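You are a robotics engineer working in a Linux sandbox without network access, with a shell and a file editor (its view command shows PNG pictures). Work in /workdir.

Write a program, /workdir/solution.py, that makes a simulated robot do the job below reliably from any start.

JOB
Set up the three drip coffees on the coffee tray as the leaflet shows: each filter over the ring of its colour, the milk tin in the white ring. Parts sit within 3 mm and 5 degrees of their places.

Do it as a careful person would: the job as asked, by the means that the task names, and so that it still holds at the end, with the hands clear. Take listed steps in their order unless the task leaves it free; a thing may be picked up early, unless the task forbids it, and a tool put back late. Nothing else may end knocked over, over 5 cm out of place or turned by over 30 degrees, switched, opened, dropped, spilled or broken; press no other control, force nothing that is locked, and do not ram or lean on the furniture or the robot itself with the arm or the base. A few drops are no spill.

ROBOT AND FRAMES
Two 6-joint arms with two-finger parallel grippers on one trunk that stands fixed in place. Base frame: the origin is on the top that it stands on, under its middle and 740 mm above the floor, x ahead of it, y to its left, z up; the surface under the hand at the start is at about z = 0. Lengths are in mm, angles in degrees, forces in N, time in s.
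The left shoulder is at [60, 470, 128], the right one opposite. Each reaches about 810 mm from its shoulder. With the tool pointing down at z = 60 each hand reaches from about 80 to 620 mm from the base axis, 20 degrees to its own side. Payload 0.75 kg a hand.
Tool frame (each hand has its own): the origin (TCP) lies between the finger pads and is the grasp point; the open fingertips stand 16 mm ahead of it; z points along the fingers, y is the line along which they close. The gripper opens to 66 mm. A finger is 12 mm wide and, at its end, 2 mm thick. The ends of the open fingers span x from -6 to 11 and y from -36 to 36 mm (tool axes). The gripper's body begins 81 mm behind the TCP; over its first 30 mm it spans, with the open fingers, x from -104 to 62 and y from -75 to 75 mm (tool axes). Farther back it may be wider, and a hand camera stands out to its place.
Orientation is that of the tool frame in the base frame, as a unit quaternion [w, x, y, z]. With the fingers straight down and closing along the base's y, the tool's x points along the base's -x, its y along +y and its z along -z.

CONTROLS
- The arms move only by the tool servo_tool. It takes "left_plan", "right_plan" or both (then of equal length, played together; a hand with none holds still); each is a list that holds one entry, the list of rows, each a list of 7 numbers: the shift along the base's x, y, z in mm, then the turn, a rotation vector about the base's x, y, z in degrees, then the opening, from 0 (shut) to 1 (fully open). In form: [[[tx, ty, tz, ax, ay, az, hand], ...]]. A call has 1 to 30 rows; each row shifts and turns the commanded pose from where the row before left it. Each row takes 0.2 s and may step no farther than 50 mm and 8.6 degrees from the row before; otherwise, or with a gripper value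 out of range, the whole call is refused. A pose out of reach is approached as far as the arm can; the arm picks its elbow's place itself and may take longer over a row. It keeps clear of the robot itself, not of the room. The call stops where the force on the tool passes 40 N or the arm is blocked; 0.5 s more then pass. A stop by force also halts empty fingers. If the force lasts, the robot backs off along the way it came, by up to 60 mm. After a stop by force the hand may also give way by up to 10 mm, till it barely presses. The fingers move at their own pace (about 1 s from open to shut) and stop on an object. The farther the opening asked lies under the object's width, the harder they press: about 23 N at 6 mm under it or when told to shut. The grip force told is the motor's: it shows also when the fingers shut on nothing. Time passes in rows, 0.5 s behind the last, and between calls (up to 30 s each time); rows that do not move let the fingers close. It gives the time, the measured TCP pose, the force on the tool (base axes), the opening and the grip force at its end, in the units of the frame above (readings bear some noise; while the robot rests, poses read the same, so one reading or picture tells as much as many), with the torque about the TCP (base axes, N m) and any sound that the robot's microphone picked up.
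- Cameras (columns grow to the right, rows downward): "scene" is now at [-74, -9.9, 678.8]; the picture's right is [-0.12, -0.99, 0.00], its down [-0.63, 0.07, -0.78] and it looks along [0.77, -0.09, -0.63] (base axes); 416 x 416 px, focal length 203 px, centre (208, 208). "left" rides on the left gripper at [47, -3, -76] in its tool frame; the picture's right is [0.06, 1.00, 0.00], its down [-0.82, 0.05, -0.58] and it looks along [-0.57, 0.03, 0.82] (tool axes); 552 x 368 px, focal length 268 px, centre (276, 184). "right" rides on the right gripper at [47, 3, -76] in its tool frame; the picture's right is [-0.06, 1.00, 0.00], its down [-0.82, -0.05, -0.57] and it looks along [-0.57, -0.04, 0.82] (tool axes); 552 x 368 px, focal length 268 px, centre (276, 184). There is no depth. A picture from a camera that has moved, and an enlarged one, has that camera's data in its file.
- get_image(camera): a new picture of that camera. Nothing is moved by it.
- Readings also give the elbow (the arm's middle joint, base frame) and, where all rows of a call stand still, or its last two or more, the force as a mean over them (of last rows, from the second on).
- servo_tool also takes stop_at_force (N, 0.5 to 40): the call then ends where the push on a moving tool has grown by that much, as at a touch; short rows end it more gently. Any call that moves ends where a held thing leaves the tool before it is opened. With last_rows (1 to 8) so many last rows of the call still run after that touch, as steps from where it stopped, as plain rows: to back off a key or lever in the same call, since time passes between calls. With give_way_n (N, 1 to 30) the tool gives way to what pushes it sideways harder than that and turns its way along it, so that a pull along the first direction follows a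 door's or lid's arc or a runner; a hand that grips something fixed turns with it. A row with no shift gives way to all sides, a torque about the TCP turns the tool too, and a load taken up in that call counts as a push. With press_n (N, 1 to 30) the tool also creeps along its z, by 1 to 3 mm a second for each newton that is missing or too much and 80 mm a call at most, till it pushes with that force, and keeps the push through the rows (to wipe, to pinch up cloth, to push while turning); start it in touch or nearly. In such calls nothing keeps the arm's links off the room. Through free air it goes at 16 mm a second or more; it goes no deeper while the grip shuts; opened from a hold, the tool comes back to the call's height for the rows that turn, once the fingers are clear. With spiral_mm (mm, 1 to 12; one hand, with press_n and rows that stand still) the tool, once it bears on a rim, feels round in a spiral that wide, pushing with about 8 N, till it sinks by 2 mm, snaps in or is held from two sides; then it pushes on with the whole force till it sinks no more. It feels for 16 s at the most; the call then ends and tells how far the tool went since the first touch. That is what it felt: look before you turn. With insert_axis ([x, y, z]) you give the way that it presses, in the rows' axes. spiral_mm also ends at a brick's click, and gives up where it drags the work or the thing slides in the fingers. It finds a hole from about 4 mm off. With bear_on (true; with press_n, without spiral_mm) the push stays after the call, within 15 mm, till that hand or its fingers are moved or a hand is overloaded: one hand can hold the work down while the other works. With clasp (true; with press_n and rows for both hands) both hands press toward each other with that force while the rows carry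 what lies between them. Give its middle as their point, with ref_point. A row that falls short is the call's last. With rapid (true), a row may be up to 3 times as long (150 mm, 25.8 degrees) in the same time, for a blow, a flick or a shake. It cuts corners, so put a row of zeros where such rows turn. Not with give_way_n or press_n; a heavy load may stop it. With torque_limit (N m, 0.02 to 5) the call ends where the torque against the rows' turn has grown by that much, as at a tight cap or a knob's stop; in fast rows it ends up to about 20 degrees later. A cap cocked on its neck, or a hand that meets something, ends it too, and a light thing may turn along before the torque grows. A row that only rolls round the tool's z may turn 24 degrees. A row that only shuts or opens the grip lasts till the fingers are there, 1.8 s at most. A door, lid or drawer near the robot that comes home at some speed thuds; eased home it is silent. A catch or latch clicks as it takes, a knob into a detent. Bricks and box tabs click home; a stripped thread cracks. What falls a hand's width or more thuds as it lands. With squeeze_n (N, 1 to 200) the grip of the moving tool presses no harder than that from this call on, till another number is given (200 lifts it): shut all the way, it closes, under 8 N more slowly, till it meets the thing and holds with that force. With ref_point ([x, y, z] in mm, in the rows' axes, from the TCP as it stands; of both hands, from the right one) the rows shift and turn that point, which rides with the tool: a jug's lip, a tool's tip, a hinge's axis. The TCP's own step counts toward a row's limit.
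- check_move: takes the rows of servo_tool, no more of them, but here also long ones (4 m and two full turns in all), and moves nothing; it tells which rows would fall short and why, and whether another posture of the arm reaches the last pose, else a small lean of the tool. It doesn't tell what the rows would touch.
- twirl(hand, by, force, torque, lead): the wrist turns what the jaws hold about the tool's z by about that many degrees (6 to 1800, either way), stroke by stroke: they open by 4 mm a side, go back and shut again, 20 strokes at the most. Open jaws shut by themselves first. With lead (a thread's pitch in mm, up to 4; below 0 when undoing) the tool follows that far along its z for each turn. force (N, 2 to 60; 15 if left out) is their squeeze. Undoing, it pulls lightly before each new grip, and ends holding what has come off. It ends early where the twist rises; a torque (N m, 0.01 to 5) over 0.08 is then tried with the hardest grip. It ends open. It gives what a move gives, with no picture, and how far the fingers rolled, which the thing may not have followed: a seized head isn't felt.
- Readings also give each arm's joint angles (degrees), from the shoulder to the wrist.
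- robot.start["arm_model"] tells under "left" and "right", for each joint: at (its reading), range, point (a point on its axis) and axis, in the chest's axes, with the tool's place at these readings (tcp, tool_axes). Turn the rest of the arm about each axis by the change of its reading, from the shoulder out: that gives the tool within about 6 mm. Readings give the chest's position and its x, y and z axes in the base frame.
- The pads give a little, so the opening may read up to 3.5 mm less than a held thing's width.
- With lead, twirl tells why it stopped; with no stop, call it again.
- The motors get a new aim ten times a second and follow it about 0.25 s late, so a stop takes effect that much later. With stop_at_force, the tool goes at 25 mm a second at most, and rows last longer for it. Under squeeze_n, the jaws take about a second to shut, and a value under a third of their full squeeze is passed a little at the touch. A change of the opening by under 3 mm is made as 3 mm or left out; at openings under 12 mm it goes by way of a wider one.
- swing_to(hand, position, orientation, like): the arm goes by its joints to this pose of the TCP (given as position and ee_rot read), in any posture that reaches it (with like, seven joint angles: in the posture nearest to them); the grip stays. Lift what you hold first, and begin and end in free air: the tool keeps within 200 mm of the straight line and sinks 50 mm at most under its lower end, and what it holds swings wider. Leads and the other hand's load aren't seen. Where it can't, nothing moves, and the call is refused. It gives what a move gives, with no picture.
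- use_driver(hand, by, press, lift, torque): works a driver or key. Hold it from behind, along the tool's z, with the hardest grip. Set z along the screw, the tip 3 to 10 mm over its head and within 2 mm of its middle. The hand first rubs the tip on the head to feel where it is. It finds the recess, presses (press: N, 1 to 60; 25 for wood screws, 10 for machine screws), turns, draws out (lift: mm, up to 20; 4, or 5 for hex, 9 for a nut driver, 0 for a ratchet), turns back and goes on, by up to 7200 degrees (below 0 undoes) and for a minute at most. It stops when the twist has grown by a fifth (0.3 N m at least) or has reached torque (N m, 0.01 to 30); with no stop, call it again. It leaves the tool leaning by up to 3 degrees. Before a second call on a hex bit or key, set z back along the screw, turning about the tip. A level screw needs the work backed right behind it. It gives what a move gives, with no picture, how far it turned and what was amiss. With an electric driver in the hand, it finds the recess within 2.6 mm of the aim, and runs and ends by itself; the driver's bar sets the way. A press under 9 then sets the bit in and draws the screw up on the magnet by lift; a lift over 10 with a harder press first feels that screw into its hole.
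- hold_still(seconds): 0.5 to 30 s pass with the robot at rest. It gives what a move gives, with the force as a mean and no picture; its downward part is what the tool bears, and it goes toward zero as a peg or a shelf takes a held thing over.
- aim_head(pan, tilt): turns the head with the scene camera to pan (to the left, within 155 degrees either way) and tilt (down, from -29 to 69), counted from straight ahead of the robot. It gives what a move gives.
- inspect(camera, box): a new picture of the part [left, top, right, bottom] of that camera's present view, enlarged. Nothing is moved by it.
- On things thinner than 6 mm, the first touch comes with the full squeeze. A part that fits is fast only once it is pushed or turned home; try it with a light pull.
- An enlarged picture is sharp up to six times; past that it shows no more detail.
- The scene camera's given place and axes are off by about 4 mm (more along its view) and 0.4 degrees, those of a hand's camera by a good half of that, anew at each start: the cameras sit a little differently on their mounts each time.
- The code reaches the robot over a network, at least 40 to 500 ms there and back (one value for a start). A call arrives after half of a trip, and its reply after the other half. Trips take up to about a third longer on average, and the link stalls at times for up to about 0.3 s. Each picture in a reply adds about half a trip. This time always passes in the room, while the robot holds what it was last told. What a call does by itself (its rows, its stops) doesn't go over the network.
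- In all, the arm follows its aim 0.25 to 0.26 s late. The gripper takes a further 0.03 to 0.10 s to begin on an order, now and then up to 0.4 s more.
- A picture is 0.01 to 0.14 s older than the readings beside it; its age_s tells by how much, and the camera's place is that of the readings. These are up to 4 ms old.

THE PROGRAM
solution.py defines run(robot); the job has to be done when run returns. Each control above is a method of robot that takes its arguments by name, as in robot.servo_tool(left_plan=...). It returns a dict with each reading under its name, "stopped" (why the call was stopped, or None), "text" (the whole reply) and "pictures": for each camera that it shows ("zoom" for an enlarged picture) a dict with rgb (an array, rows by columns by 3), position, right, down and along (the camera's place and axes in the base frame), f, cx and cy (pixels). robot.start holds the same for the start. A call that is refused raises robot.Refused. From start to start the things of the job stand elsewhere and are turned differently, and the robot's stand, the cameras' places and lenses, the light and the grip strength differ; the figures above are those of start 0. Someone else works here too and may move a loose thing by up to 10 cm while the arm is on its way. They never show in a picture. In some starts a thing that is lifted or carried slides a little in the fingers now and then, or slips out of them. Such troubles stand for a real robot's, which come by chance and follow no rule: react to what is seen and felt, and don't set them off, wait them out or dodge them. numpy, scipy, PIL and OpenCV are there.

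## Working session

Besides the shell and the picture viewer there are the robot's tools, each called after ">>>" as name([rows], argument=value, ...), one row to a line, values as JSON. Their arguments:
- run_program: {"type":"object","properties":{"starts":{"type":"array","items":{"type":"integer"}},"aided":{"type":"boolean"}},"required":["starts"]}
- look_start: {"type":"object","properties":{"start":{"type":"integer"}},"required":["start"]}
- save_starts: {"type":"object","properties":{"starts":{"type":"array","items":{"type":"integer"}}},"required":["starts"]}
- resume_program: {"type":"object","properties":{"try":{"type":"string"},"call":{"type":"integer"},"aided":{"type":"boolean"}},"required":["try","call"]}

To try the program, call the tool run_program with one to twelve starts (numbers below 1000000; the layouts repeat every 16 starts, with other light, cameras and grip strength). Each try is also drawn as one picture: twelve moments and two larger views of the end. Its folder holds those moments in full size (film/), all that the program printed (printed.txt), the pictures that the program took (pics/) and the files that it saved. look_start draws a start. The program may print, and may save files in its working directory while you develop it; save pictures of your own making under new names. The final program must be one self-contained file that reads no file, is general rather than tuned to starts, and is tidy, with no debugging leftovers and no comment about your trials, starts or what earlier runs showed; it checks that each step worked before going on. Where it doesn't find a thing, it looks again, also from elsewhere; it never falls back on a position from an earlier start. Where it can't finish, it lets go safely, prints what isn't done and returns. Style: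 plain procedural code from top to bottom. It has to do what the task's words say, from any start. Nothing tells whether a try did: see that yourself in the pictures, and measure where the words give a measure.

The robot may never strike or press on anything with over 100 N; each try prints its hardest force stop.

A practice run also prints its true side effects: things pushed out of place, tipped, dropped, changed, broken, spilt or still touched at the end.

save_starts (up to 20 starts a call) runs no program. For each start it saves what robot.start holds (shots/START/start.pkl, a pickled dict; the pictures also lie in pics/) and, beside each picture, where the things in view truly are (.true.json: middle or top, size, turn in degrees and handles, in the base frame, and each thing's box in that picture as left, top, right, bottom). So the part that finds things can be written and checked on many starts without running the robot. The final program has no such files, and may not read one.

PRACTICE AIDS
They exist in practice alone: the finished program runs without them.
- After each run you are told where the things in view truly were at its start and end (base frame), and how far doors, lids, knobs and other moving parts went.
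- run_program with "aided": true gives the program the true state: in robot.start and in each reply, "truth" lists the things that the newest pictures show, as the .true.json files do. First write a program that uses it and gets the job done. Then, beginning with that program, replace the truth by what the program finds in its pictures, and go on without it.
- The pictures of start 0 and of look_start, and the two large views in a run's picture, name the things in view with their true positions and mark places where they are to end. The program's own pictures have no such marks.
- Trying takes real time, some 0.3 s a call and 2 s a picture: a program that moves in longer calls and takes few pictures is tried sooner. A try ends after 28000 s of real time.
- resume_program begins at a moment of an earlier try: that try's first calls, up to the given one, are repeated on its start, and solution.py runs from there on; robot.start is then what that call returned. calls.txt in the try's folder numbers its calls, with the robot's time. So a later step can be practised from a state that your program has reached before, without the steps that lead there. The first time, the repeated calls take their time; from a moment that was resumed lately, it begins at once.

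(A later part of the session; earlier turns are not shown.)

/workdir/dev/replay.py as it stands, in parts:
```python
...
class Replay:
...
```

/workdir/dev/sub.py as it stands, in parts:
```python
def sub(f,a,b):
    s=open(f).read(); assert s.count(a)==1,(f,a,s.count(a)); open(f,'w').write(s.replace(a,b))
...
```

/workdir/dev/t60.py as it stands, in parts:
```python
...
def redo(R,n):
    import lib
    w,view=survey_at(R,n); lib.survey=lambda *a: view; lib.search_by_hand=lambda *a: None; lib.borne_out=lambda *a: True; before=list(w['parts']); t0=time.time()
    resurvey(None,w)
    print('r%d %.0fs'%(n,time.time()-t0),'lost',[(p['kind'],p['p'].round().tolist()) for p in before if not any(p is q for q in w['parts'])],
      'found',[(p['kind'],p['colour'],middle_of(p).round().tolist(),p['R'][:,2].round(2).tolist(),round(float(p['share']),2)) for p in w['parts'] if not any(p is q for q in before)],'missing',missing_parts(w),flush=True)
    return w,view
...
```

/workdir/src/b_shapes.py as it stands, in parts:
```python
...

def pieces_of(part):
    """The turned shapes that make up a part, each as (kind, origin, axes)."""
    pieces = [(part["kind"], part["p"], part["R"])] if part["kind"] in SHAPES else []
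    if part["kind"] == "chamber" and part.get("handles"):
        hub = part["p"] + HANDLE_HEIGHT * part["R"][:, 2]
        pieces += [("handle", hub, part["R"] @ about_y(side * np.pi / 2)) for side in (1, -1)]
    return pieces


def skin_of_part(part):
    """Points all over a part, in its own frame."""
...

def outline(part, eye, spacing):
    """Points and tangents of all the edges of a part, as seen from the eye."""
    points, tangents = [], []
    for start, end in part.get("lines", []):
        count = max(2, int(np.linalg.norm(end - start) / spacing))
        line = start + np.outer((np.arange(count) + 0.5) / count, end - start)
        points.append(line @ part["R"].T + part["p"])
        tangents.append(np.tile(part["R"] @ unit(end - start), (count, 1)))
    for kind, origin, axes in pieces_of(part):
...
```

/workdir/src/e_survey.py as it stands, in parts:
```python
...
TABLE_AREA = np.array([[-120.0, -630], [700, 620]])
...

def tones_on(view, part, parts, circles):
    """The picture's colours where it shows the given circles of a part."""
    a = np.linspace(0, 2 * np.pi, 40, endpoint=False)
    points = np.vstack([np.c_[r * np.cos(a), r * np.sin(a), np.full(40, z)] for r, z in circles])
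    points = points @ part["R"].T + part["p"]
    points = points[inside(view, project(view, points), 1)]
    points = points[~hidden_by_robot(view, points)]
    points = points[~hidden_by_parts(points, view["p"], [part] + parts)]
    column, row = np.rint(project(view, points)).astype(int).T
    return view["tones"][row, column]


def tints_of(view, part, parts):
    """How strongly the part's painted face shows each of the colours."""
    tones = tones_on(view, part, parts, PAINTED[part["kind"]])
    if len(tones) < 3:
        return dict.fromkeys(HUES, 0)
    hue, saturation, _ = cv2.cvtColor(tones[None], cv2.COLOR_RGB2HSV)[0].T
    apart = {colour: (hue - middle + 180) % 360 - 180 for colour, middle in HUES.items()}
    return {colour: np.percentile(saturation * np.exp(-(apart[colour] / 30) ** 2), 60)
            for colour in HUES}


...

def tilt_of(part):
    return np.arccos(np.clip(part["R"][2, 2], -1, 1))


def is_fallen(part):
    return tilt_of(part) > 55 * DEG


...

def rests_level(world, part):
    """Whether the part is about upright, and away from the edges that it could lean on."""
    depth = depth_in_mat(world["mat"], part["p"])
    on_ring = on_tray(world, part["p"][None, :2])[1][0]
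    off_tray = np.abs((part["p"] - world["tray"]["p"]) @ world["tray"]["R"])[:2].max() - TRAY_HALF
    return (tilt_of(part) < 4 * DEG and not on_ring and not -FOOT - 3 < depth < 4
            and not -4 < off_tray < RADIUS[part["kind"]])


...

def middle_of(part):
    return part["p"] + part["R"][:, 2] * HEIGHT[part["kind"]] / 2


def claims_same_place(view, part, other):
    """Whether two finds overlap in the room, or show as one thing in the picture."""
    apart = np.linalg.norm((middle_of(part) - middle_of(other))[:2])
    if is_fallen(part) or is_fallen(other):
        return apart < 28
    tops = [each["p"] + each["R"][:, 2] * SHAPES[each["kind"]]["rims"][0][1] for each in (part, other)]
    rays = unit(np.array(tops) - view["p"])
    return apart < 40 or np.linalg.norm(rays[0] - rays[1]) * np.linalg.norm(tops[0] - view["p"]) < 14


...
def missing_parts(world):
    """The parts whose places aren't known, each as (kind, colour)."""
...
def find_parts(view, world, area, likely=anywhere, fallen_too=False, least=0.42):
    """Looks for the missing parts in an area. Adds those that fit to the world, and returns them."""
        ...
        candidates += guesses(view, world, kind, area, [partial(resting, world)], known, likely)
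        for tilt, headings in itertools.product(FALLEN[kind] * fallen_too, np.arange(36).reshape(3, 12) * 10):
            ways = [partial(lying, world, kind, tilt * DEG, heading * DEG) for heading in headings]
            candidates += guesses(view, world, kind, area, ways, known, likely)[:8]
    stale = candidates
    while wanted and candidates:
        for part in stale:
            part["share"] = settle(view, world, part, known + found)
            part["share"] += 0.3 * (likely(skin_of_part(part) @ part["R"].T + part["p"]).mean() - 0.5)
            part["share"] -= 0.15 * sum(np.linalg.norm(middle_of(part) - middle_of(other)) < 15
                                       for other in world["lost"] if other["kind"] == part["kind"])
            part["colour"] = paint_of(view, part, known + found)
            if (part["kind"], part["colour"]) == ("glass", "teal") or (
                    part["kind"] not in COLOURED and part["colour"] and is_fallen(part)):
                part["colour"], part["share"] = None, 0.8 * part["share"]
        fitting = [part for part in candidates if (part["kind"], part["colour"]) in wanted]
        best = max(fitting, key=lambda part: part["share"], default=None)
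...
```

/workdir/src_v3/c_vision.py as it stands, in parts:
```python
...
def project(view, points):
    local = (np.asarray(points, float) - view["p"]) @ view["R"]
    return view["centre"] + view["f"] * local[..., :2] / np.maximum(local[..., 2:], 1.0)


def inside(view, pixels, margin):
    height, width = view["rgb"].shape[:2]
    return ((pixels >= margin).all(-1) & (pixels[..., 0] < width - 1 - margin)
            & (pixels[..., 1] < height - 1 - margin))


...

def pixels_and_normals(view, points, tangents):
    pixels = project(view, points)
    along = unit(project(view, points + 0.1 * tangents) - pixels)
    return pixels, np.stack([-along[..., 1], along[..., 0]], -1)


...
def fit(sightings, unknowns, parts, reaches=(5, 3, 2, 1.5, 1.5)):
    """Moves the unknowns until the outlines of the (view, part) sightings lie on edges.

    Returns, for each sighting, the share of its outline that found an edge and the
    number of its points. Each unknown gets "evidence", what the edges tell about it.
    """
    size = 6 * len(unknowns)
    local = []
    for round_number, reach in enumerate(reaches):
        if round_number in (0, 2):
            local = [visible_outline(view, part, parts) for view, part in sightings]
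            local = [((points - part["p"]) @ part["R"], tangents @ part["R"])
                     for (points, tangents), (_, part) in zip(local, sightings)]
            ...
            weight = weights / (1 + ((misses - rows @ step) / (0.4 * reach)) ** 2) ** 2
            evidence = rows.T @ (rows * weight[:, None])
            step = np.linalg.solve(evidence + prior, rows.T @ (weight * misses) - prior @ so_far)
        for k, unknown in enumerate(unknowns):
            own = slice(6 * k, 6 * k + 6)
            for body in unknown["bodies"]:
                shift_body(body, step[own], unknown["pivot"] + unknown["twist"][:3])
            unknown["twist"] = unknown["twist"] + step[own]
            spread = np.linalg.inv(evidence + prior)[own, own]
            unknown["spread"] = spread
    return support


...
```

```bash
cd /workdir; python3 - <<'E'
exec(open('dev/sub.py').read())
s=open('src/e_survey.py').read()
def cut(start,end):
    global s
    i=s.index(start); j=s.index(end,i); t=s[i:j]; s=s[:i]+s[j:]; return t
tones=cut('def tones_on(','def tints_of(')
tilt=cut('def tilt_of(','def rests_level(')
mid=cut('def middle_of(','def claims_same_place(')
s=s.replace('skin_of_part(part) @ part["R"].T + part["p"]','skin_in_place(part)')
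open('src/e_survey.py','w').write(s)
sub('src/b_shapes.py','def pieces_of(',mid+tilt+'def pieces_of(')
sub('src/b_shapes.py','def outline(','''def skin_in_place(part):
    return skin_of_part(part) @ part["R"].T + part["p"]


def outline(''')
sub('src/i_track.py','skin_of_part(part) @ part["R"].T + part["p"]','skin_in_place(part)')
sub('src/c_vision.py','def pixels_and_normals(',tones+'''def green_edge(view, glass):
    """The share of a glass's outline where the picture is a little greener inside than outside."""
    hull = cv2.convexHull(np.float32(project(view, skin_in_place(glass))))[:, 0]
    border = np.vstack([np.linspace(a, b, int(np.linalg.norm(b - a)) + 1, endpoint=False)
                        for a, b in zip(hull, np.roll(hull, 1, 0))])
    sides = hull.mean(0) + np.multiply.outer([0.85, 1.15], border - hull.mean(0))
    sides = np.int32(np.rint(sides[:, inside(view, sides, 1).all(0)]))
    tones = np.log(view["tones"][sides[..., 1], sides[..., 0]] + 20)
    inner, outer = tones[..., 1] - tones[..., 0]
    return (inner > outer + 0.015) & (inner < outer + 0.25)


def colour_credit(view, part, parts):
    """What a fallen glass gains or loses as a find by its tint, and a fallen tin by its blue bands."""
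    if part["kind"] not in ("glass", "tin") or not is_fallen(part):
        return 0
    if part["kind"] == "glass":
        votes = green_edge(view, part)
    else:
        tones = tones_on(view, part, parts, [(25, 7.5), (25, 44.5)]) + 20
        votes = tones[:, 2] > 1.5 * tones[:, 0]
    return 0.4 * (votes.mean() - 0.5) if len(votes) > 10 else 0


def pixels_and_normals(''')
sub('src/c_vision.py','''            unknown["spread"] = spread
    return support''','''            unknown["spread"] = spread
    return [(share + colour_credit(view, part, parts), count)
            for (share, count), (view, part) in zip(support, sightings)]''')
sub('src/c_vision.py','''    """The share of a glass's outline where the picture is a little greener inside than outside."""''','''    """All round a glass, whether the picture is a little greener inside its outline than outside."""''')
sub('src/c_vision.py','''            spread = np.linalg.inv(evidence + prior)[own, own]
            unknown["spread"] = spread
''','''            unknown["spread"] = np.linalg.inv(evidence + prior)[own, own]
''')
sub('src/c_vision.py','''Each unknown gets "evidence", what the edges tell about it.''','''Each unknown gets "spread", how unsure it still is.''')
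E
cd dev; export OMP_NUM_THREADS=1; cat > t63.py <<'E'
# redo all resurveys of runs whose world lacks a part, and the hand searches
from t60 import *
from showlook import redo as redo_look
for run in sys.argv[1:]:
    R=Replay(run); print(run)
    for k in [k for k in R.S if isinstance(k,str)]:
        if any(m[0] in('glass','tin') for m in missing_parts(R.S[k])): redo(R,int(k[1:]))
    for n in sorted(k for k in R.S if isinstance(k,int)):
        w,arm,watched,_=R.S[n]
        if watched is None and not arm['held'] and missing_parts(w) and n<250:
            w,arm,_,view,f=redo_look(R,n); c=view['p']+view['R'][:,2]*view['p'][2]/-view['R'][2,2]; t0=time.time()
            F=find_parts(view,w,np.clip([c[:2]-150,c[:2]+150],*TABLE_AREA),anywhere,True,0.3)
            print('  hand',n,c.round(),[(p['kind'],middle_of(p).round().tolist(),p['R'][:,2].round(2).tolist(),round(float(p['share']),2)) for p in F],'%.0fs'%(time.time()-t0),flush=True)
E
(timeout 550 python3 t63.py 022_start6 022_start2 021_start5 > /tmp/a1.txt 2>&1 & timeout 550 python3 t63.py 022_start1 022_start7 022_start0 > /tmp/a2.txt 2>&1; wait); cat /tmp/a1.txt /tmp/a2.txt | cut -c1-260
```

```text
022_start6
r36 10s lost [] found [('tin', None, [398.0, 323.0, 33.0], [1.0, -0.03, -0.01], 1.17)] missing []
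r122 13s lost [] found [('glass', None, [594.0, 242.0, 36.0], [-0.17, 0.98, 0.05], 0.73)] missing []
r179 13s lost [] found [('glass', None, [594.0, 242.0, 36.0], [-0.17, 0.98, 0.05], 0.6)] missing []
r282 49s lost [] found [('chamber', 'teal', [462.0, -377.0, 40.0], [-0.87, -0.37, 0.33], 0.95), ('glass', None, [594.0, 242.0, 36.0], [-0.17, 0.98, 0.05], 0.59)] missing []
  hand 235 [747. 175.   0.] [('glass', [596.0, 242.0, 35.0], [-0.17, 0.98, 0.05], 0.48)] 5s
  hand 239 [709. 166.   0.] [('glass', [596.0, 243.0, 35.0], [-0.17, 0.98, 0.06], 0.49)] 6s
  hand 241 [718. 155.   0.] [('glass', [596.0, 242.0, 35.0], [-0.16, 0.99, 0.05], 0.49)] 5s
  hand 243 [750.  13.   0.] [('glass', [701.0, -85.0, 27.0], [-0.32, -0.93, 0.16], 0.45)] 4s
022_start2
r38 8s lost [] found [('tin', None, [578.0, 214.0, 33.0], [-0.63, 0.78, 0.01], 1.03)] missing []
r132 12s lost [] found [('glass', None, [379.0, -293.0, 36.0], [-0.53, -0.84, 0.12], 0.56)] missing []
021_start5
r34 9s lost [] found [('tin', None, [594.0, 269.0, 33.0], [-0.02, 1.0, -0.01], 1.04)] missing []
r71 9s lost [] found [('tin', None, [594.0, 269.0, 33.0], [-0.02, 1.0, -0.0], 1.05)] missing []
r109 10s lost [] found [('tin', None, [594.0, 269.0, 33.0], [-0.02, 1.0, -0.01], 1.04)] missing []
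r147 11s lost [] found [('tin', None, [594.0, 269.0, 33.0], [-0.02, 1.0, -0.01], 1.03)] missing []
r192 10s lost [] found [('tin', None, [594.0, 269.0, 33.0], [-0.02, 1.0, -0.01], 1.06)] missing []
r249 17s lost [('disc', [633.0, 268.0, 8.0])] found [('glass', None, [391.0, -414.0, 35.0], [-0.42, -0.91, 0.07], 0.65), ('disc', None, [605.0, 278.0, 20.0], [0.75, -0.08, -0.65], 0.61)] missing []
  hand 183 [682. 214.   0.] [('tin', [593.0, 258.0, 33.0], [-0.46, -0.89, 0.08], 0.44)] 6s
  hand 185 [679. 216.   0.] [('tin', [602.0, 236.0, 33.0], [0.31, -0.94, -0.13], 0.34)] 6s
  hand 187 [756.  16.   0.] [('tin', [690.0, -137.0, 25.0], [-0.25, -0.12, 0.96], 0.43)] 3s
  hand 189 [690. 294.   0.] [('tin', [595.0, 269.0, 32.0], [-0.03, 1.0, 0.0], 1.0)] 4s
  hand 227 [691. 317.   0.] [('tin', [595.0, 268.0, 32.0], [-0.02, 1.0, 0.0], 1.05)] 5s
022_start1
r36 9s lost [] found [('tin', None, [399.0, 193.0, 32.0], [-0.52, 0.85, 0.01], 1.13)] missing []
r107 12s lost [] found [] missing [('glass', None)]
  hand 142 [678. 165.   0.] [('glass', [624.0, 49.0, 34.0], [-0.98, 0.22, 0.03], 0.31)] 7s
  hand 146 [ 570. -239.    0.] [('glass', [460.0, -149.0, 52.0], [0.91, -0.36, 0.22], 0.5)] 11s
  hand 148 [656.  65.   0.] [('glass', [682.0, 126.0, 40.0], [-0.02, -0.04, 1.0], 0.51)] 9s
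  hand 150 [767.  65.   0.] [('glass', [683.0, 154.0, 40.0], [-0.02, 0.01, 1.0], 0.49)] 5s
  hand 155 [693. 172.   0.] [('glass', [694.0, 309.0, 25.0], [-0.49, 0.87, -0.03], 0.38)] 7s
  hand 157 [442. 129.   0.] [('glass', [490.0, -13.0, 49.0], [0.66, -0.75, -0.06], 0.45)] 11s
  hand 162 [ 762. -173.    0.] [('glass', [676.0, -166.0, 46.0], [0.39, 0.16, 0.91], 0.45)] 4s
022_start7
r36 14s lost [] found [] missing [('tin', None)]
r113 22s lost [('tin', [499.0, 149.0, 34.0])] found [('glass', None, [290.0, -469.0, 40.0], [0.0, -0.0, 1.0], 0.92)] missing [('tin', None)]
r217 105s lost [] found [('chamber', 'gold', [407.0, -340.0, 37.0], [-0.72, 0.69, -0.0], 0.83), ('tin', None, [368.0, -327.0, 34.0], [0.0, 0.0, 1.0], 0.52)] missing []
r367 42s lost [] found [('disc', None, [457.0, -372.0, 24.0], [-0.0, 0.0, 1.0], 1.05)] missing [('tin', None)]
  hand 90 [524. 292.   0.] [('tin', [679.0, 344.0, 30.0], [0.52, 0.16, 0.84], 0.39)] 10s
  hand 92 [755.  19.   0.] [('tin', [646.0, -70.0, 33.0], [0.3, -0.94, -0.13], 0.57)] 4s
  hand 103 [695. 293.   0.] [] 5s
  hand 107 [452. 248.   0.] [('tin', [523.0, 108.0, 32.0], [0.11, -0.23, 0.97], 0.54)] 9s
  hand 166 [583.  99.   0.] [('tin', [519.0, -8.0, 55.0], [0.1, -0.98, -0.15], 0.44)] 8s
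  hand 172 [591.  96.   0.] [('tin', [535.0, 91.0, 32.0], [0.21, -0.1, 0.97], 0.44)] 9s
  hand 177 [815.  39.   0.] [('tin', [700.0, -76.0, 25.0], [-0.99, 0.11, 0.01], 0.36)] 2s
  hand 180 [525. 292.   0.] [('tin', [682.0, 345.0, 30.0], [0.46, 0.09, 0.88], 0.43)] 9s
  hand 182 [756.  19.   0.] [('tin', [647.0, -72.0, 32.0], [0.31, -0.94, -0.15], 0.63)] 4s
  hand 188 [696. 295.   0.] [('tin', [609.0, 185.0, 38.0], [-0.95, 0.22, 0.2], 0.31)] 5s
  hand 190 [456. 245.   0.] [('tin', [524.0, 106.0, 32.0], [0.15, -0.21, 0.97], 0.47)] 9s
  hand 195 [774. -54.   0.] [('tin', [634.0, -154.0, 34.0], [0.98, 0.09, 0.18], 0.58)] 3s
  hand 197 [ 702. -335.    0.] [('tin', [567.0, -256.0, 34.0], [-0.0, -0.0, 1.0], 0.31)] 5s
  hand 199 [ 465. -287.    0.] [('tin', [609.0, -159.0, 33.0], [0.68, 0.73, 0.06], 0.52)] 10s
022_start0
r37 10s lost [] found [('tin', None, [402.0, 350.0, 33.0], [-0.7, 0.71, 0.0], 1.19)] missing []
r133 15s lost [] found [('glass', None, [404.0, -379.0, 35.0], [-0.62, -0.78, 0.11], 0.91)] missing []
```

```bash
cd /workdir; ls; wc -l src/*; cat dev/build.sh
```

```text
__pycache__
dev
pics
runs
shots
solution.py
src
src_v0
src_v1
src_v2
src_v3
start0
viz
    19 src/a_head.py
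   184 src/b_shapes.py
   240 src/c_vision.py
   128 src/d_arm.py
   369 src/e_survey.py
   518 src/f_plan.py
   214 src/g_motion.py
   226 src/h_look.py
   184 src/i_track.py
   238 src/j_job.py
  2320 total
#!/bin/bash
# dev/build.sh [extra files]: solution.py = src parts + extras
cd /workdir
cat src/[a-y]_*.py "$@" > solution.py
python3 -m py_compile solution.py && echo built $(wc -l < solution.py) lines
```

```bash
cd /workdir; cp -r src src_v4; cat src/a_head.py src/b_shapes.py
```

```text
"""Sets up three drip coffees on the coffee tray, in the order of the leaflet.

Every part is a turned shape of known profile. Its outline is fitted to the edges in
the head camera's enlarged pictures and in the hand cameras' pictures. The same fits
tell where a hand truly is and how a part sits in the fingers.
Lengths are in mm; angles are in radians unless a name or a comment says degrees.
"""
import itertools
from functools import partial

import cv2
import numpy as np
from scipy.optimize import lsq_linear
from scipy.spatial import ConvexHull
from scipy.spatial.transform import Rotation

UP = np.array([0.0, 0.0, 1.0])
DEG = np.pi / 180

# ---------------------------------------------------------------- the parts

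# Profiles as (radius, height). "solid" is the cut through the material, "rims" are the
# circles that show as edges ("under": only from below), and "walls" are the faces that
# show as side outlines.
SHAPES = {
    "glass": {
        "solid": [(0, 0), (24.8, 0), (29, 80), (26, 80), (21.8, 10), (0, 10)],
        "rims": [(29, 80), (26, 80), (24.7, 1.5), (21.8, 10)],
        "walls": [(24.8, 1.5, 28.9, 80)]},
    "tin": {
        "solid": [(0, 0), (25, 0), (25, 52), (0, 52)],
        "rims": [(24.8, 51.7), (24.8, 48), (24.8, 41), (24.8, 11), (24.8, 4), (24.8, 0.3)],
        "walls": [(24.7, 2, 24.7, 50)]},
    "plate": {
        "solid": [(0, 0), (23.3, 0), (23.3, 6.5), (40, 6.5), (40, 8), (28, 8.5), (28, 17),
                  (25.3, 17), (25.3, 8.5), (0, 8.5)],
        "rims": [(40, 7.9), (27.9, 16.9), (25.3, 16.8), (28, 8.7)],
        "walls": []},
    "chamber": {
        "solid": [(0, 0), (23.4, 0), (23.4, 11), (28.4, 16), (28.4, 62), (26, 62), (26, 22),
                  (0, 22)],
        "rims": [(28.5, 62), (26.1, 62), (28.3, 15.8), (23.4, 1.7)],
        "walls": [(28.3, 16, 28.3, 62)]},
    "disc": {
        "solid": [(0, 0), (24, 0), (24, 3), (3, 3), (3, 16), (6.4, 16), (6.4, 32), (0, 32)],
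        "rims": [(24.1, 3), (5.6, 32), (6.4, 16.3)],
        "under": [(24.1, 0)],
        "walls": [(6.4, 16, 6.4, 31), (2.9, 3, 2.9, 16)]},
    "lid": {
        "solid": [(0, 0), (24.3, 0), (24.3, 6), (29.8, 6), (29.8, 7.5), (20, 12), (7.5, 14.5),
                  (7.5, 29), (0, 29)],
        "rims": [(29.7, 7.4), (7.2, 28.6), (7.6, 14.6), (24.2, 0.3)],
        "under": [(29.7, 6)],
        "walls": [(7.5, 15, 7.5, 28)]},
    "handle": {
        "solid": [(0, 28), (5.3, 28), (5.3, 40), (0, 40)],
        "rims": [(4.8, 39.5)],
        "walls": [(5.3, 29, 5.3, 39)]},
    "ring": {
        "solid": [(26.2, 0), (31.2, 0), (31.2, 12), (26.2, 12)],
        "rims": [(31.2, 12), (26.1, 10.9), (31.1, 0.1), (26.2, 0)],
        "walls": []},
}
HANDLE_HEIGHT = 50.0
GRID = 4


def solid_map(profile):
    """The profile as a bitmap over (height, radius), a little shrunk."""
    bitmap = np.zeros((100 * GRID, 100 * GRID), np.uint8)
    cv2.fillPoly(bitmap, [np.int32(np.array(profile) * GRID + [0, 4 * GRID])], 1)
    return cv2.erode(bitmap, np.ones((5, 5), np.uint8)) > 0


SOLIDS = {kind: solid_map(shape["solid"]) for kind, shape in SHAPES.items()}
HEIGHT = {kind: max(z for _, z in shape["solid"]) for kind, shape in SHAPES.items()}
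RADIUS = {kind: max(r for r, _ in shape["solid"]) for kind, shape in SHAPES.items()}


def turn(vector):
    return Rotation.from_rotvec(vector).as_matrix()


def turn_of(matrix):
    return Rotation.from_matrix(matrix).as_rotvec()


def about_z(angle):
    c, s = np.cos(angle), np.sin(angle)
    return np.array([[c, -s, 0], [s, c, 0], [0, 0, 1.0]])


def about_y(angle):
    c, s = np.cos(angle), np.sin(angle)
    return np.array([[c, 0, s], [0, 1.0, 0], [-s, 0, c]])


def unit(vectors):
    return vectors / np.maximum(np.linalg.norm(vectors, axis=-1, keepdims=True), 1e-9)


def new_part(kind, colour, position, rotation=None):
    """A part's place "p" is the middle of its underside, and "R" holds its axes."""
    return {"kind": kind, "colour": colour, "p": np.array(position, float),
            "R": np.eye(3) if rotation is None else np.array(rotation, float)}


def middle_of(part):
    return part["p"] + part["R"][:, 2] * HEIGHT[part["kind"]] / 2


def tilt_of(part):
    return np.arccos(np.clip(part["R"][2, 2], -1, 1))


def is_fallen(part):
    return tilt_of(part) > 55 * DEG


def top_heading(part):
    return np.arctan2(part["R"][1, 2], part["R"][0, 2])


def pieces_of(part):
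    """The turned shapes that make up a part, each as (kind, origin, axes)."""
    pieces = [(part["kind"], part["p"], part["R"])] if part["kind"] in SHAPES else []
    if part["kind"] == "chamber" and part.get("handles"):
        hub = part["p"] + HANDLE_HEIGHT * part["R"][:, 2]
        pieces += [("handle", hub, part["R"] @ about_y(side * np.pi / 2)) for side in (1, -1)]
    return pieces


def skin_of_part(part):
    """Points all over a part, in its own frame."""
    around = np.linspace(0, 2 * np.pi, 16, endpoint=False)
    points = []
    for kind, origin, axes in pieces_of(dict(part, p=np.zeros(3), R=np.eye(3))):
        profile = np.array(SHAPES[kind]["solid"], float)
        for r, z in np.vstack([profile, (profile[1:] + profile[:-1]) / 2]):
            points.append(np.c_[r * np.cos(around), r * np.sin(around), np.full(16, z)] @ axes.T + origin)
    return np.vstack(points)


def skin_in_place(part):
    return skin_of_part(part) @ part["R"].T + part["p"]


def outline(part, eye, spacing):
    """Points and tangents of all the edges of a part, as seen from the eye."""
    points, tangents = [], []
    for start, end in part.get("lines", []):
        count = max(2, int(np.linalg.norm(end - start) / spacing))
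        line = start + np.outer((np.arange(count) + 0.5) / count, end - start)
        points.append(line @ part["R"].T + part["p"])
        tangents.append(np.tile(part["R"] @ unit(end - start), (count, 1)))
    for kind, origin, axes in pieces_of(part):
        ex, ey, ez = (eye - origin) @ axes
        own_points, own_tangents = [], []
        for r, z in SHAPES[kind]["rims"] + (SHAPES[kind].get("under", []) if ez < 0 else []):
            a = np.linspace(0, 2 * np.pi, max(8, int(2 * np.pi * r / spacing)), endpoint=False)
            own_points.append(np.c_[r * np.cos(a), r * np.sin(a), np.full(len(a), z)])
            own_tangents.append(np.c_[-np.sin(a), np.cos(a), np.zeros(len(a))])
        for r0, z0, r1, z1 in SHAPES[kind]["walls"]:
            cosine = (r0 + (r1 - r0) / (z1 - z0) * (ez - z0)) / max(np.hypot(ex, ey), 1e-6)
            if abs(cosine) > 0.9:
                continue
            count = max(2, int((z1 - z0) / spacing))
            for side in (1, -1):
                a = np.arctan2(ey, ex) + side * np.arccos(cosine)
                foot = np.array([r0 * np.cos(a), r0 * np.sin(a), z0])
                run = np.array([r1 * np.cos(a), r1 * np.sin(a), z1]) - foot
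                own_points.append(foot + np.outer((np.arange(count) + 0.5) / count, run))
                own_tangents.append(np.tile(unit(run), (count, 1)))
        points.append(np.vstack(own_points) @ axes.T + origin)
        tangents.append(np.vstack(own_tangents) @ axes.T)
    return np.vstack(points), np.vstack(tangents)


def hidden_by_parts(points, eye, parts):
    """Which of the points an opaque part hides from the eye."""
    hidden = np.zeros(len(points), bool)
    rays = unit(eye - points)
    for part in parts:
        if part["kind"] == "glass":
            continue
        for kind, origin, axes in pieces_of(part):
            size = np.hypot(RADIUS[kind], HEIGHT[kind] / 2)
            to_middle = origin + axes[:, 2] * HEIGHT[kind] / 2 - points
            along = np.sum(to_middle * rays, 1)
            half = np.sqrt(np.maximum(size ** 2 - np.sum(to_middle ** 2, 1) + along ** 2, 0))
            near = np.flatnonzero((half > 0) & (along + half > 1) & ~hidden)
            if not len(near):
                continue
            first = np.maximum(along - half, 0.5)[near, None]
            steps = first + np.linspace(0, 1, 90) * ((along + half)[near, None] - first)
            local = (((points[near] - origin) @ axes)[:, None]
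                     + steps[..., None] * (rays[near] @ axes)[:, None])
            column = np.minimum(np.hypot(local[..., 0], local[..., 1]), 99) * GRID
            row = np.clip(local[..., 2] + 4, 0, 99) * GRID
            hidden[near] = SOLIDS[kind][row.astype(int), column.astype(int)].any(1)
    return hidden
```

```bash
cd /workdir; cat src/c_vision.py src/d_arm.py
```

```text
# ---------------------------------------------------------------- pictures and edge fits

def view_of(picture):
    """A picture made ready for edge searches. The columns of "R" are the camera's axes."""
    left, _, right = np.linalg.svd(np.array([picture[k] for k in ("right", "down", "along")]).T)
    rgb = picture["rgb"]
    tones = cv2.GaussianBlur(rgb.astype(np.float32), (0, 0), 0.6)
    return {"rgb": rgb, "tones": tones, "p": np.array(picture["position"], float),
            "R": left @ right, "f": picture["f"], "blocks": [],
            "centre": np.array([picture["cx"], picture["cy"]]) - 0.5}


def project(view, points):
    local = (np.asarray(points, float) - view["p"]) @ view["R"]
    return view["centre"] + view["f"] * local[..., :2] / np.maximum(local[..., 2:], 1.0)


def inside(view, pixels, margin):
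    height, width = view["rgb"].shape[:2]
    return ((pixels >= margin).all(-1) & (pixels[..., 0] < width - 1 - margin)
            & (pixels[..., 1] < height - 1 - margin))


def hidden_by_robot(view, points):
    """Which points lie behind one of the view's convex blocks, given in the camera's frame."""
    points = (points - view["p"]) @ view["R"]
    hidden = np.zeros(len(points), bool)
    for planes in view["blocks"]:
        start = points @ planes[:, :3].T + planes[:, 3]
        change = planes[:, 3] - start
        crossing = -start / np.where(np.abs(change) < 1e-9, 1e-9, change)
        enter = np.where(change < 0, crossing, 0).max(1)
        leave = np.where(change >= 0, crossing, 1).min(1)
        hidden |= np.maximum(enter, 0) < np.minimum(leave, 1)
    return hidden


def visible_outline(view, part, parts, spacing=None):
    """The part's edge points that this view can show, with their tangents."""
    if spacing is None:
        spacing = np.clip(4 * np.linalg.norm(part["p"] - view["p"]) / view["f"], 1.5, 6)
    points, tangents = outline(part, view["p"], spacing)
    keep = inside(view, project(view, points), 3) & ((points - view["p"]) @ view["R"][:, 2] > 20)
    points, tangents = points[keep], tangents[keep]
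    keep = ~hidden_by_robot(view, points)
    points, tangents = points[keep], tangents[keep]
    others = [other for other in parts if other is not part]
    keep = ~hidden_by_parts(points, view["p"], [part] + others)
    return points[keep], tangents[keep]


def tones_on(view, part, parts, circles):
    """The picture's colours where it shows the given circles of a part."""
    a = np.linspace(0, 2 * np.pi, 40, endpoint=False)
    points = np.vstack([np.c_[r * np.cos(a), r * np.sin(a), np.full(40, z)] for r, z in circles])
    points = points @ part["R"].T + part["p"]
    points = points[inside(view, project(view, points), 1)]
    points = points[~hidden_by_robot(view, points)]
    points = points[~hidden_by_parts(points, view["p"], [part] + parts)]
    column, row = np.rint(project(view, points)).astype(int).T
    return view["tones"][row, column]


def green_edge(view, glass):
    """All round a glass, whether the picture is a little greener inside its outline than outside."""
    hull = cv2.convexHull(np.float32(project(view, skin_in_place(glass))))[:, 0]
    border = np.vstack([np.linspace(a, b, int(np.linalg.norm(b - a)) + 1, endpoint=False)
                        for a, b in zip(hull, np.roll(hull, 1, 0))])
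    sides = hull.mean(0) + np.multiply.outer([0.85, 1.15], border - hull.mean(0))
    sides = np.int32(np.rint(sides[:, inside(view, sides, 1).all(0)]))
    tones = np.log(view["tones"][sides[..., 1], sides[..., 0]] + 20)
    inner, outer = tones[..., 1] - tones[..., 0]
    return (inner > outer + 0.015) & (inner < outer + 0.25)


def colour_credit(view, part, parts):
    """What a fallen glass gains or loses as a find by its tint, and a fallen tin by its blue bands."""
    if part["kind"] not in ("glass", "tin") or not is_fallen(part):
        return 0
    if part["kind"] == "glass":
        votes = green_edge(view, part)
    else:
        tones = tones_on(view, part, parts, [(25, 7.5), (25, 44.5)]) + 20
        votes = tones[:, 2] > 1.5 * tones[:, 0]
    return 0.4 * (votes.mean() - 0.5) if len(votes) > 10 else 0


def pixels_and_normals(view, points, tangents):
    pixels = project(view, points)
    along = unit(project(view, points + 0.1 * tangents) - pixels)
    return pixels, np.stack([-along[..., 1], along[..., 0]], -1)


def direction_of(normals):
    return np.rint(np.arctan2(normals[:, 1], normals[:, 0]) * 8 / np.pi).astype(int) % 8


def even_weights(normals):
    """Weights that let an outline's directions count alike, so that no straight edge passes for it."""
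    directions = direction_of(normals)
    weights = 1 / (np.bincount(directions)[directions] + len(normals) / 16)
    return weights / weights.sum()


def nearest_edges(view, pixels, normals, reach):
    """For each pixel, the offset along its normal to the likeliest edge, and its strength."""
    count = int(2 * np.ceil(reach)) + 3
    offsets = np.arange(-count, count + 1) * 0.5
    tones = 0
    for shift in (-1.5, 0, 1.5):
        line = (pixels + shift * normals[:, ::-1] * [1, -1])[:, None] \
            + offsets[:, None] * normals[:, None]
        tones = tones + cv2.remap(view["tones"], np.float32(line), None, cv2.INTER_LINEAR,
                                  borderMode=cv2.BORDER_REPLICATE) / 3
    slope = np.linalg.norm(tones[:, 2:] - tones[:, :-2], axis=2)
    slope *= 100 / (tones.mean((1, 2))[:, None] + 60)
    before, here, after = slope[:, :-2], slope[:, 1:-1], slope[:, 2:]
    offsets = offsets[2:-2]
    merit = np.where((here > before) & (here >= after), here / (here + 8), 0)
    merit = merit * np.exp(-(offsets / reach) ** 2)
    best = np.arange(len(pixels)), merit.argmax(1)
    bend = np.minimum(before[best] - 2 * here[best] + after[best], -1e-6)
    offset = offsets[best[1]] + np.clip(0.25 * (before[best] - after[best]) / bend, -0.3, 0.3)
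    return offset, np.where(merit[best] > 0, here[best] ** 2 / (here[best] ** 2 + 12), 0)


def shift_body(body, twist, pivot):
    """Shifts a part or a view by twist[:3] and turns it about the pivot by twist[3:]."""
    rotation = turn(twist[3:])
    body["p"] = pivot + rotation @ (body["p"] - pivot) + twist[:3]
    body["R"] = rotation @ body["R"]


def loose(bodies, shift, degrees, pivot):
    """One unknown of a fit: bodies that move as one, and how far they may be off."""
    spread = np.r_[np.broadcast_to(shift, 3), np.broadcast_to(degrees, 3) * DEG]
    return {"bodies": bodies, "pivot": np.array(pivot, float), "twist": np.zeros(6),
            "prior": np.diag(1 / spread ** 2)}


def fit(sightings, unknowns, parts, reaches=(5, 3, 2, 1.5, 1.5)):
    """Moves the unknowns until the outlines of the (view, part) sightings lie on edges.

    Returns, for each sighting, the share of its outline that found an edge and the
    number of its points. Each unknown gets "spread", how unsure it still is.
    """
    size = 6 * len(unknowns)
    local = []
    for round_number, reach in enumerate(reaches):
        if round_number in (0, 2):
            local = [visible_outline(view, part, parts) for view, part in sightings]
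            local = [((points - part["p"]) @ part["R"], tangents @ part["R"])
                     for (points, tangents), (_, part) in zip(local, sightings)]
        rows, misses, weights, support = [np.zeros((0, size))], [[]], [[]], []
        for (view, part), (points, tangents) in zip(sightings, local):
            if len(points) < 4:
                support.append((0.0, 0))
                continue
            points, tangents = points @ part["R"].T + part["p"], tangents @ part["R"].T
            pixels, normals = pixels_and_normals(view, points, tangents)
            miss, strength = nearest_edges(view, pixels, normals, reach)
            support.append((strength * (np.abs(miss) < 1.0) @ even_weights(normals), len(points)))
            depth = (points - view["p"]) @ view["R"][:, 2]
            outward = np.sum(normals * (pixels - view["centre"]), 1)
            slope = np.c_[view["f"] * normals, -outward] @ view["R"].T / depth[:, None]
            row = np.zeros((len(points), size))
            for k, unknown in enumerate(unknowns):
                sign = (any(body is part for body in unknown["bodies"])
                        - any(body is view for body in unknown["bodies"]))
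                if sign:
                    arm = points - unknown["pivot"] - unknown["twist"][:3]
                    row[:, 6 * k:6 * k + 6] = sign * np.c_[slope, np.cross(arm, slope)]
            rows.append(row)
            misses.append(miss)
            weights.append(strength)
        rows, misses, weights = np.vstack(rows), np.hstack(misses), np.hstack(weights)
        prior = np.zeros((size, size))
        for k, unknown in enumerate(unknowns):
            prior[6 * k:6 * k + 6, 6 * k:6 * k + 6] = unknown["prior"]
        so_far = np.hstack([unknown["twist"] for unknown in unknowns])
        step = np.zeros(size)
        for _ in range(4):
            weight = weights / (1 + ((misses - rows @ step) / (0.4 * reach)) ** 2) ** 2
            evidence = rows.T @ (rows * weight[:, None])
            step = np.linalg.solve(evidence + prior, rows.T @ (weight * misses) - prior @ so_far)
        for k, unknown in enumerate(unknowns):
            own = slice(6 * k, 6 * k + 6)
            for body in unknown["bodies"]:
                shift_body(body, step[own], unknown["pivot"] + unknown["twist"][:3])
            unknown["twist"] = unknown["twist"] + step[own]
            unknown["spread"] = np.linalg.inv(evidence + prior)[own, own]
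    return [(share + colour_credit(view, part, parts), count)
            for (share, count), (view, part) in zip(support, sightings)]


def edge_maps(view, blur):
    """For eight directions, how clearly an edge with that normal lies at each pixel."""
    key = ("maps", blur)
    if key not in view:
        tones = 100 * np.log(view["tones"] + 60)
        gx, gy = cv2.Sobel(tones, cv2.CV_32F, 1, 0) / 8, cv2.Sobel(tones, cv2.CV_32F, 0, 1) / 8
        xx, xy, yy = (gx * gx).sum(2), (gx * gy).sum(2), (gy * gy).sum(2)
        maps = []
        for angle in np.arange(8) * np.pi / 8:
            c, s = np.float32(np.cos(angle)), np.float32(np.sin(angle))
            power = np.maximum(c * c * xx + 2 * c * s * xy + s * s * yy, 0)
            clear = cv2.GaussianBlur(power / (xx + yy + 8) * (power / (xx + yy + 1e-3)) ** 2,
                                     (0, 0), blur)
            maps.append(clear - 0.7 * cv2.blur(clear, (21, 21)))
        view[key] = np.pad(np.array(maps), ((0, 0), (1, 1), (1, 1)))
    return view[key]


def edge_score(view, pixels, normals, blur):
    """The mean edge clarity over the last axis of an array of pixels."""
    maps = edge_maps(view, blur)
    column = np.clip(pixels[..., 0] + 1.5, 0, maps.shape[2] - 1).astype(int)
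    row = np.clip(pixels[..., 1] + 1.5, 0, maps.shape[1] - 1).astype(int)
    return maps[direction_of(normals), row, column] @ even_weights(normals)


def best_twist(view, points, tangents, twists, pivot, blur=1.0):
    """Of many small motions of an outline, the one that lays it best on the edges."""
    pick = slice(None, None, len(points) // 250 + 1)
    points, tangents = points[pick], tangents[pick]
    _, normals = pixels_and_normals(view, points, tangents)
    scores = []
    for chunk in np.array_split(twists, len(twists) // 2000 + 1):
        moved = (points - pivot) @ turn(chunk[:, 3:]).transpose(0, 2, 1) + pivot
        scores.append(edge_score(view, project(view, moved + chunk[:, None, :3]), normals, blur))
    scores = np.hstack(scores)
    return twists[scores.argmax()], scores.max()


def twist_grid(*axes):
    """All sums of steps along the given (twist of one step, steps to either side) axes."""
    counts = np.array(list(itertools.product(*[range(-n, n + 1) for _, n in axes])))
    return counts @ np.array([step for step, _ in axes], float)


# ---------------------------------------------------------------- the arm's geometry

HANDS = ("left", "right")
SHOULDER = {"left": np.array([60.0, 470, 128.1]), "right": np.array([60.0, -470, 128.1])}
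POST_TOP = np.array([0.0, 0, 190])
UPPER_ARM, FOREARM, WRIST = 305.85, 300.0, 199.8
ELBOW_OFFSET = 11.23 * DEG
LOWEST = np.array([-170, -95, 13, -120, 14, -170]) * DEG
HIGHEST = np.array([170, 66, 165, 120, 120, 170]) * DEG
FULL_OPENING = 66.0
HOME = {"left": np.array([300.0, 430, 300]), "right": np.array([300.0, -470, 300])}


def pointing(azimuth, lean):
    """The tool's axes with the fingers leaning from straight down toward the azimuth."""
    return about_z(azimuth) @ about_y(np.pi - lean)


def forward(hand, q):
    """The tool's position and axes, and each joint's axis and a point on it."""
    heading = about_z(q[0])
    elbow = SHOULDER[hand] + heading @ about_y(q[1] + ELBOW_OFFSET)[:, 2] * UPPER_ARM
    forearm = heading @ about_y(q[1] + q[2])
    wrist = elbow + forearm[:, 2] * FOREARM
    rolled = forearm @ about_z(q[3])
    axes = rolled @ about_y(q[4]) @ about_z(q[5])
    joint_axes = np.array([UP, heading[:, 1], heading[:, 1], forearm[:, 2], rolled[:, 1], axes[:, 2]])
    joint_points = np.array([SHOULDER[hand], SHOULDER[hand], elbow, wrist, wrist, wrist])
    return wrist + axes[:, 2] * WRIST, axes, joint_axes, joint_points


def inverse(hand, position, axes):
    """The joint angles for a pose of the tool, and the reach that is left over."""
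    wrist = position - WRIST * axes[:, 2] - SHOULDER[hand]
    heading, out = np.arctan2(wrist[1], wrist[0]), np.hypot(wrist[0], wrist[1])
    span = np.hypot(out, wrist[2])
    cosine = (span ** 2 - UPPER_ARM ** 2 - FOREARM ** 2) / (2 * UPPER_ARM * FOREARM)
    bend = np.arccos(np.clip(cosine, -1, 1))
    raised = np.arctan2(out, wrist[2]) - np.arctan2(FOREARM * np.sin(bend),
                                                    UPPER_ARM + FOREARM * np.cos(bend))
    m = (about_z(heading) @ about_y(raised + bend)).T @ axes
    q = [heading, raised - ELBOW_OFFSET, bend + ELBOW_OFFSET, np.arctan2(m[1, 2], m[0, 2]),
         np.arccos(np.clip(m[2, 2], -1, 1)), np.arctan2(m[2, 1], -m[2, 0])]
    return np.array(q), UPPER_ARM + FOREARM - span


def reach_left(hand, pose):
    """How much farther the arm could stretch at this pose; below zero if it can't take it."""
    q, left_over = inverse(hand, *pose)
    return left_over if (q > LOWEST).all() and (q < HIGHEST).all() else min(left_over, -1)


def leaned(hand, pose, spare):
    """The pose, leaning outward as much more as it takes to leave that reach to spare."""
    position, axes = pose
    for _ in range(12):
        q, left_over = inverse(hand, position, axes)
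        if left_over > spare:
            break
        axes = turn(about_z(q[0])[:, 1] * (left_over - spare - 0.5) / WRIST) @ axes
    return position, axes


def gravity_torques(hand, q):
    """What the arm's weight asks of each joint, in N m."""
    _, axes, joint_axes, points = forward(hand, q)
    masses = [((points[1] + points[2]) / 2, 0.8), ((points[2] + points[3]) / 2, 0.75),
              (points[3] + 70 * axes[:, 2], 0.8)]
    return np.array([sum(mass * np.cross(UP, middle - points[joint]) @ joint_axes[joint]
                         for middle, mass in masses[first:]) * 9.81e-3
                     for joint, first in enumerate((0, 0, 1, 2, 2, 2))])


def slab(*levels):
    """The corners of a convex block from levels (z, x from, x to, y from, y to)."""
    return np.array([[x, y, z] for z, x0, x1, y0, y1 in levels
                     for x in (x0, x1) for y in (y0, y1)], float)


def planes_of(corners):
    return np.unique(np.round(ConvexHull(corners).equations, 5), axis=0)


def skin_of(corners, spacing):
    """Points on the side faces and the two ends of a slab."""
    levels = corners.reshape(-1, 2, 2, 3)
    points = []
    for upper, lower in zip(levels, levels[1:]):
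        count = int(np.abs(upper - lower).max() / spacing) + 2
        for share in np.linspace(0, 1, count):
            low, high = (upper + share * (lower - upper))[[0, 1], [0, 1]]
            xs, ys = (np.linspace(low[k], high[k], int((high - low)[k] / spacing) + 2) for k in (0, 1))
            points += [[x, y, low[2]] for x in xs for y in ys
                       if share in (0, 1) or x in xs[[0, -1]] or y in ys[[0, -1]]]
    return np.array(points)


# The gripper in its tool frame. The finger is given with its pad at y = 0.
FINGER = slab((16.5, -3, 7.5, 0, 2.5), (-15, -14, 19, 0, 14), (-46, -26, 30, 0, 22),
              (-70, -20, 24, 0, 22))
GRIPPER = [slab((-68, -22, 22, -77, 77), (-95, -22, 22, -77, 77)),
           slab((-92, -46, 22, -22, 22), (-215, -46, 32, -32, 32)),
           slab((-85, -128, -45, -28, 28), (-132, -128, -45, -28, 28)),
           slab((-71, 20, 50, -12, 12), (-83, 20, 60, -12, 12), (-93, 20, 60, -12, 12))]
FINGER_PLANES = planes_of(FINGER)
GRIPPER_PLANES = [planes_of(corners) for corners in GRIPPER]
FINGER_SKIN = np.vstack([skin_of(FINGER[:8], 6), skin_of(FINGER[4:], 16)])
GRIPPER_SKIN = np.vstack([skin_of(corners, 20) for corners in GRIPPER])
PAD = np.array([[x, 0, 16.5 - depth] for depth in np.arange(0, 20, 0.5)
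                for x in np.linspace(-3 - depth / 3, 7.5 + depth / 3, int(21 + depth * 4 / 3))])
# The edges of the open fingers that the hand's camera sees against the background.
FINGER_LINES = np.array([[[7.1, -33, 16.7], [-2.7, -33, 16.3]], [[-3.4, -33, 7.6], [-11.6, -33, -40.5]],
                         [[8.4, -40.3, 10.2], [19.5, -37, -21.9]], [[7.1, 33, 16.7], [-2.8, 33, 16.4]],
                         [[-3.4, 33, 7.6], [-11.6, 33, -40.5]], [[8.3, 40.6, 10.5], [17.4, 38.7, -16.6]]])


def placed_planes(planes, position, axes, margin=0):
    normals = planes[:, :3] @ axes.T
    return np.c_[normals, planes[:, 3] - normals @ position - margin]


def gripper_blocks(pose, opening, margin, with_body):
    """The gripper as convex blocks in the base frame, to tell what it hides."""
    finger = FINGER_PLANES - np.outer(FINGER_PLANES[:, 1] * opening / 2, [0, 0, 0, 1])
    blocks = [finger, finger * [1, -1, 1, 1]] + (GRIPPER_PLANES if with_body else [])
    return [placed_planes(planes, *pose, margin) for planes in blocks]
```

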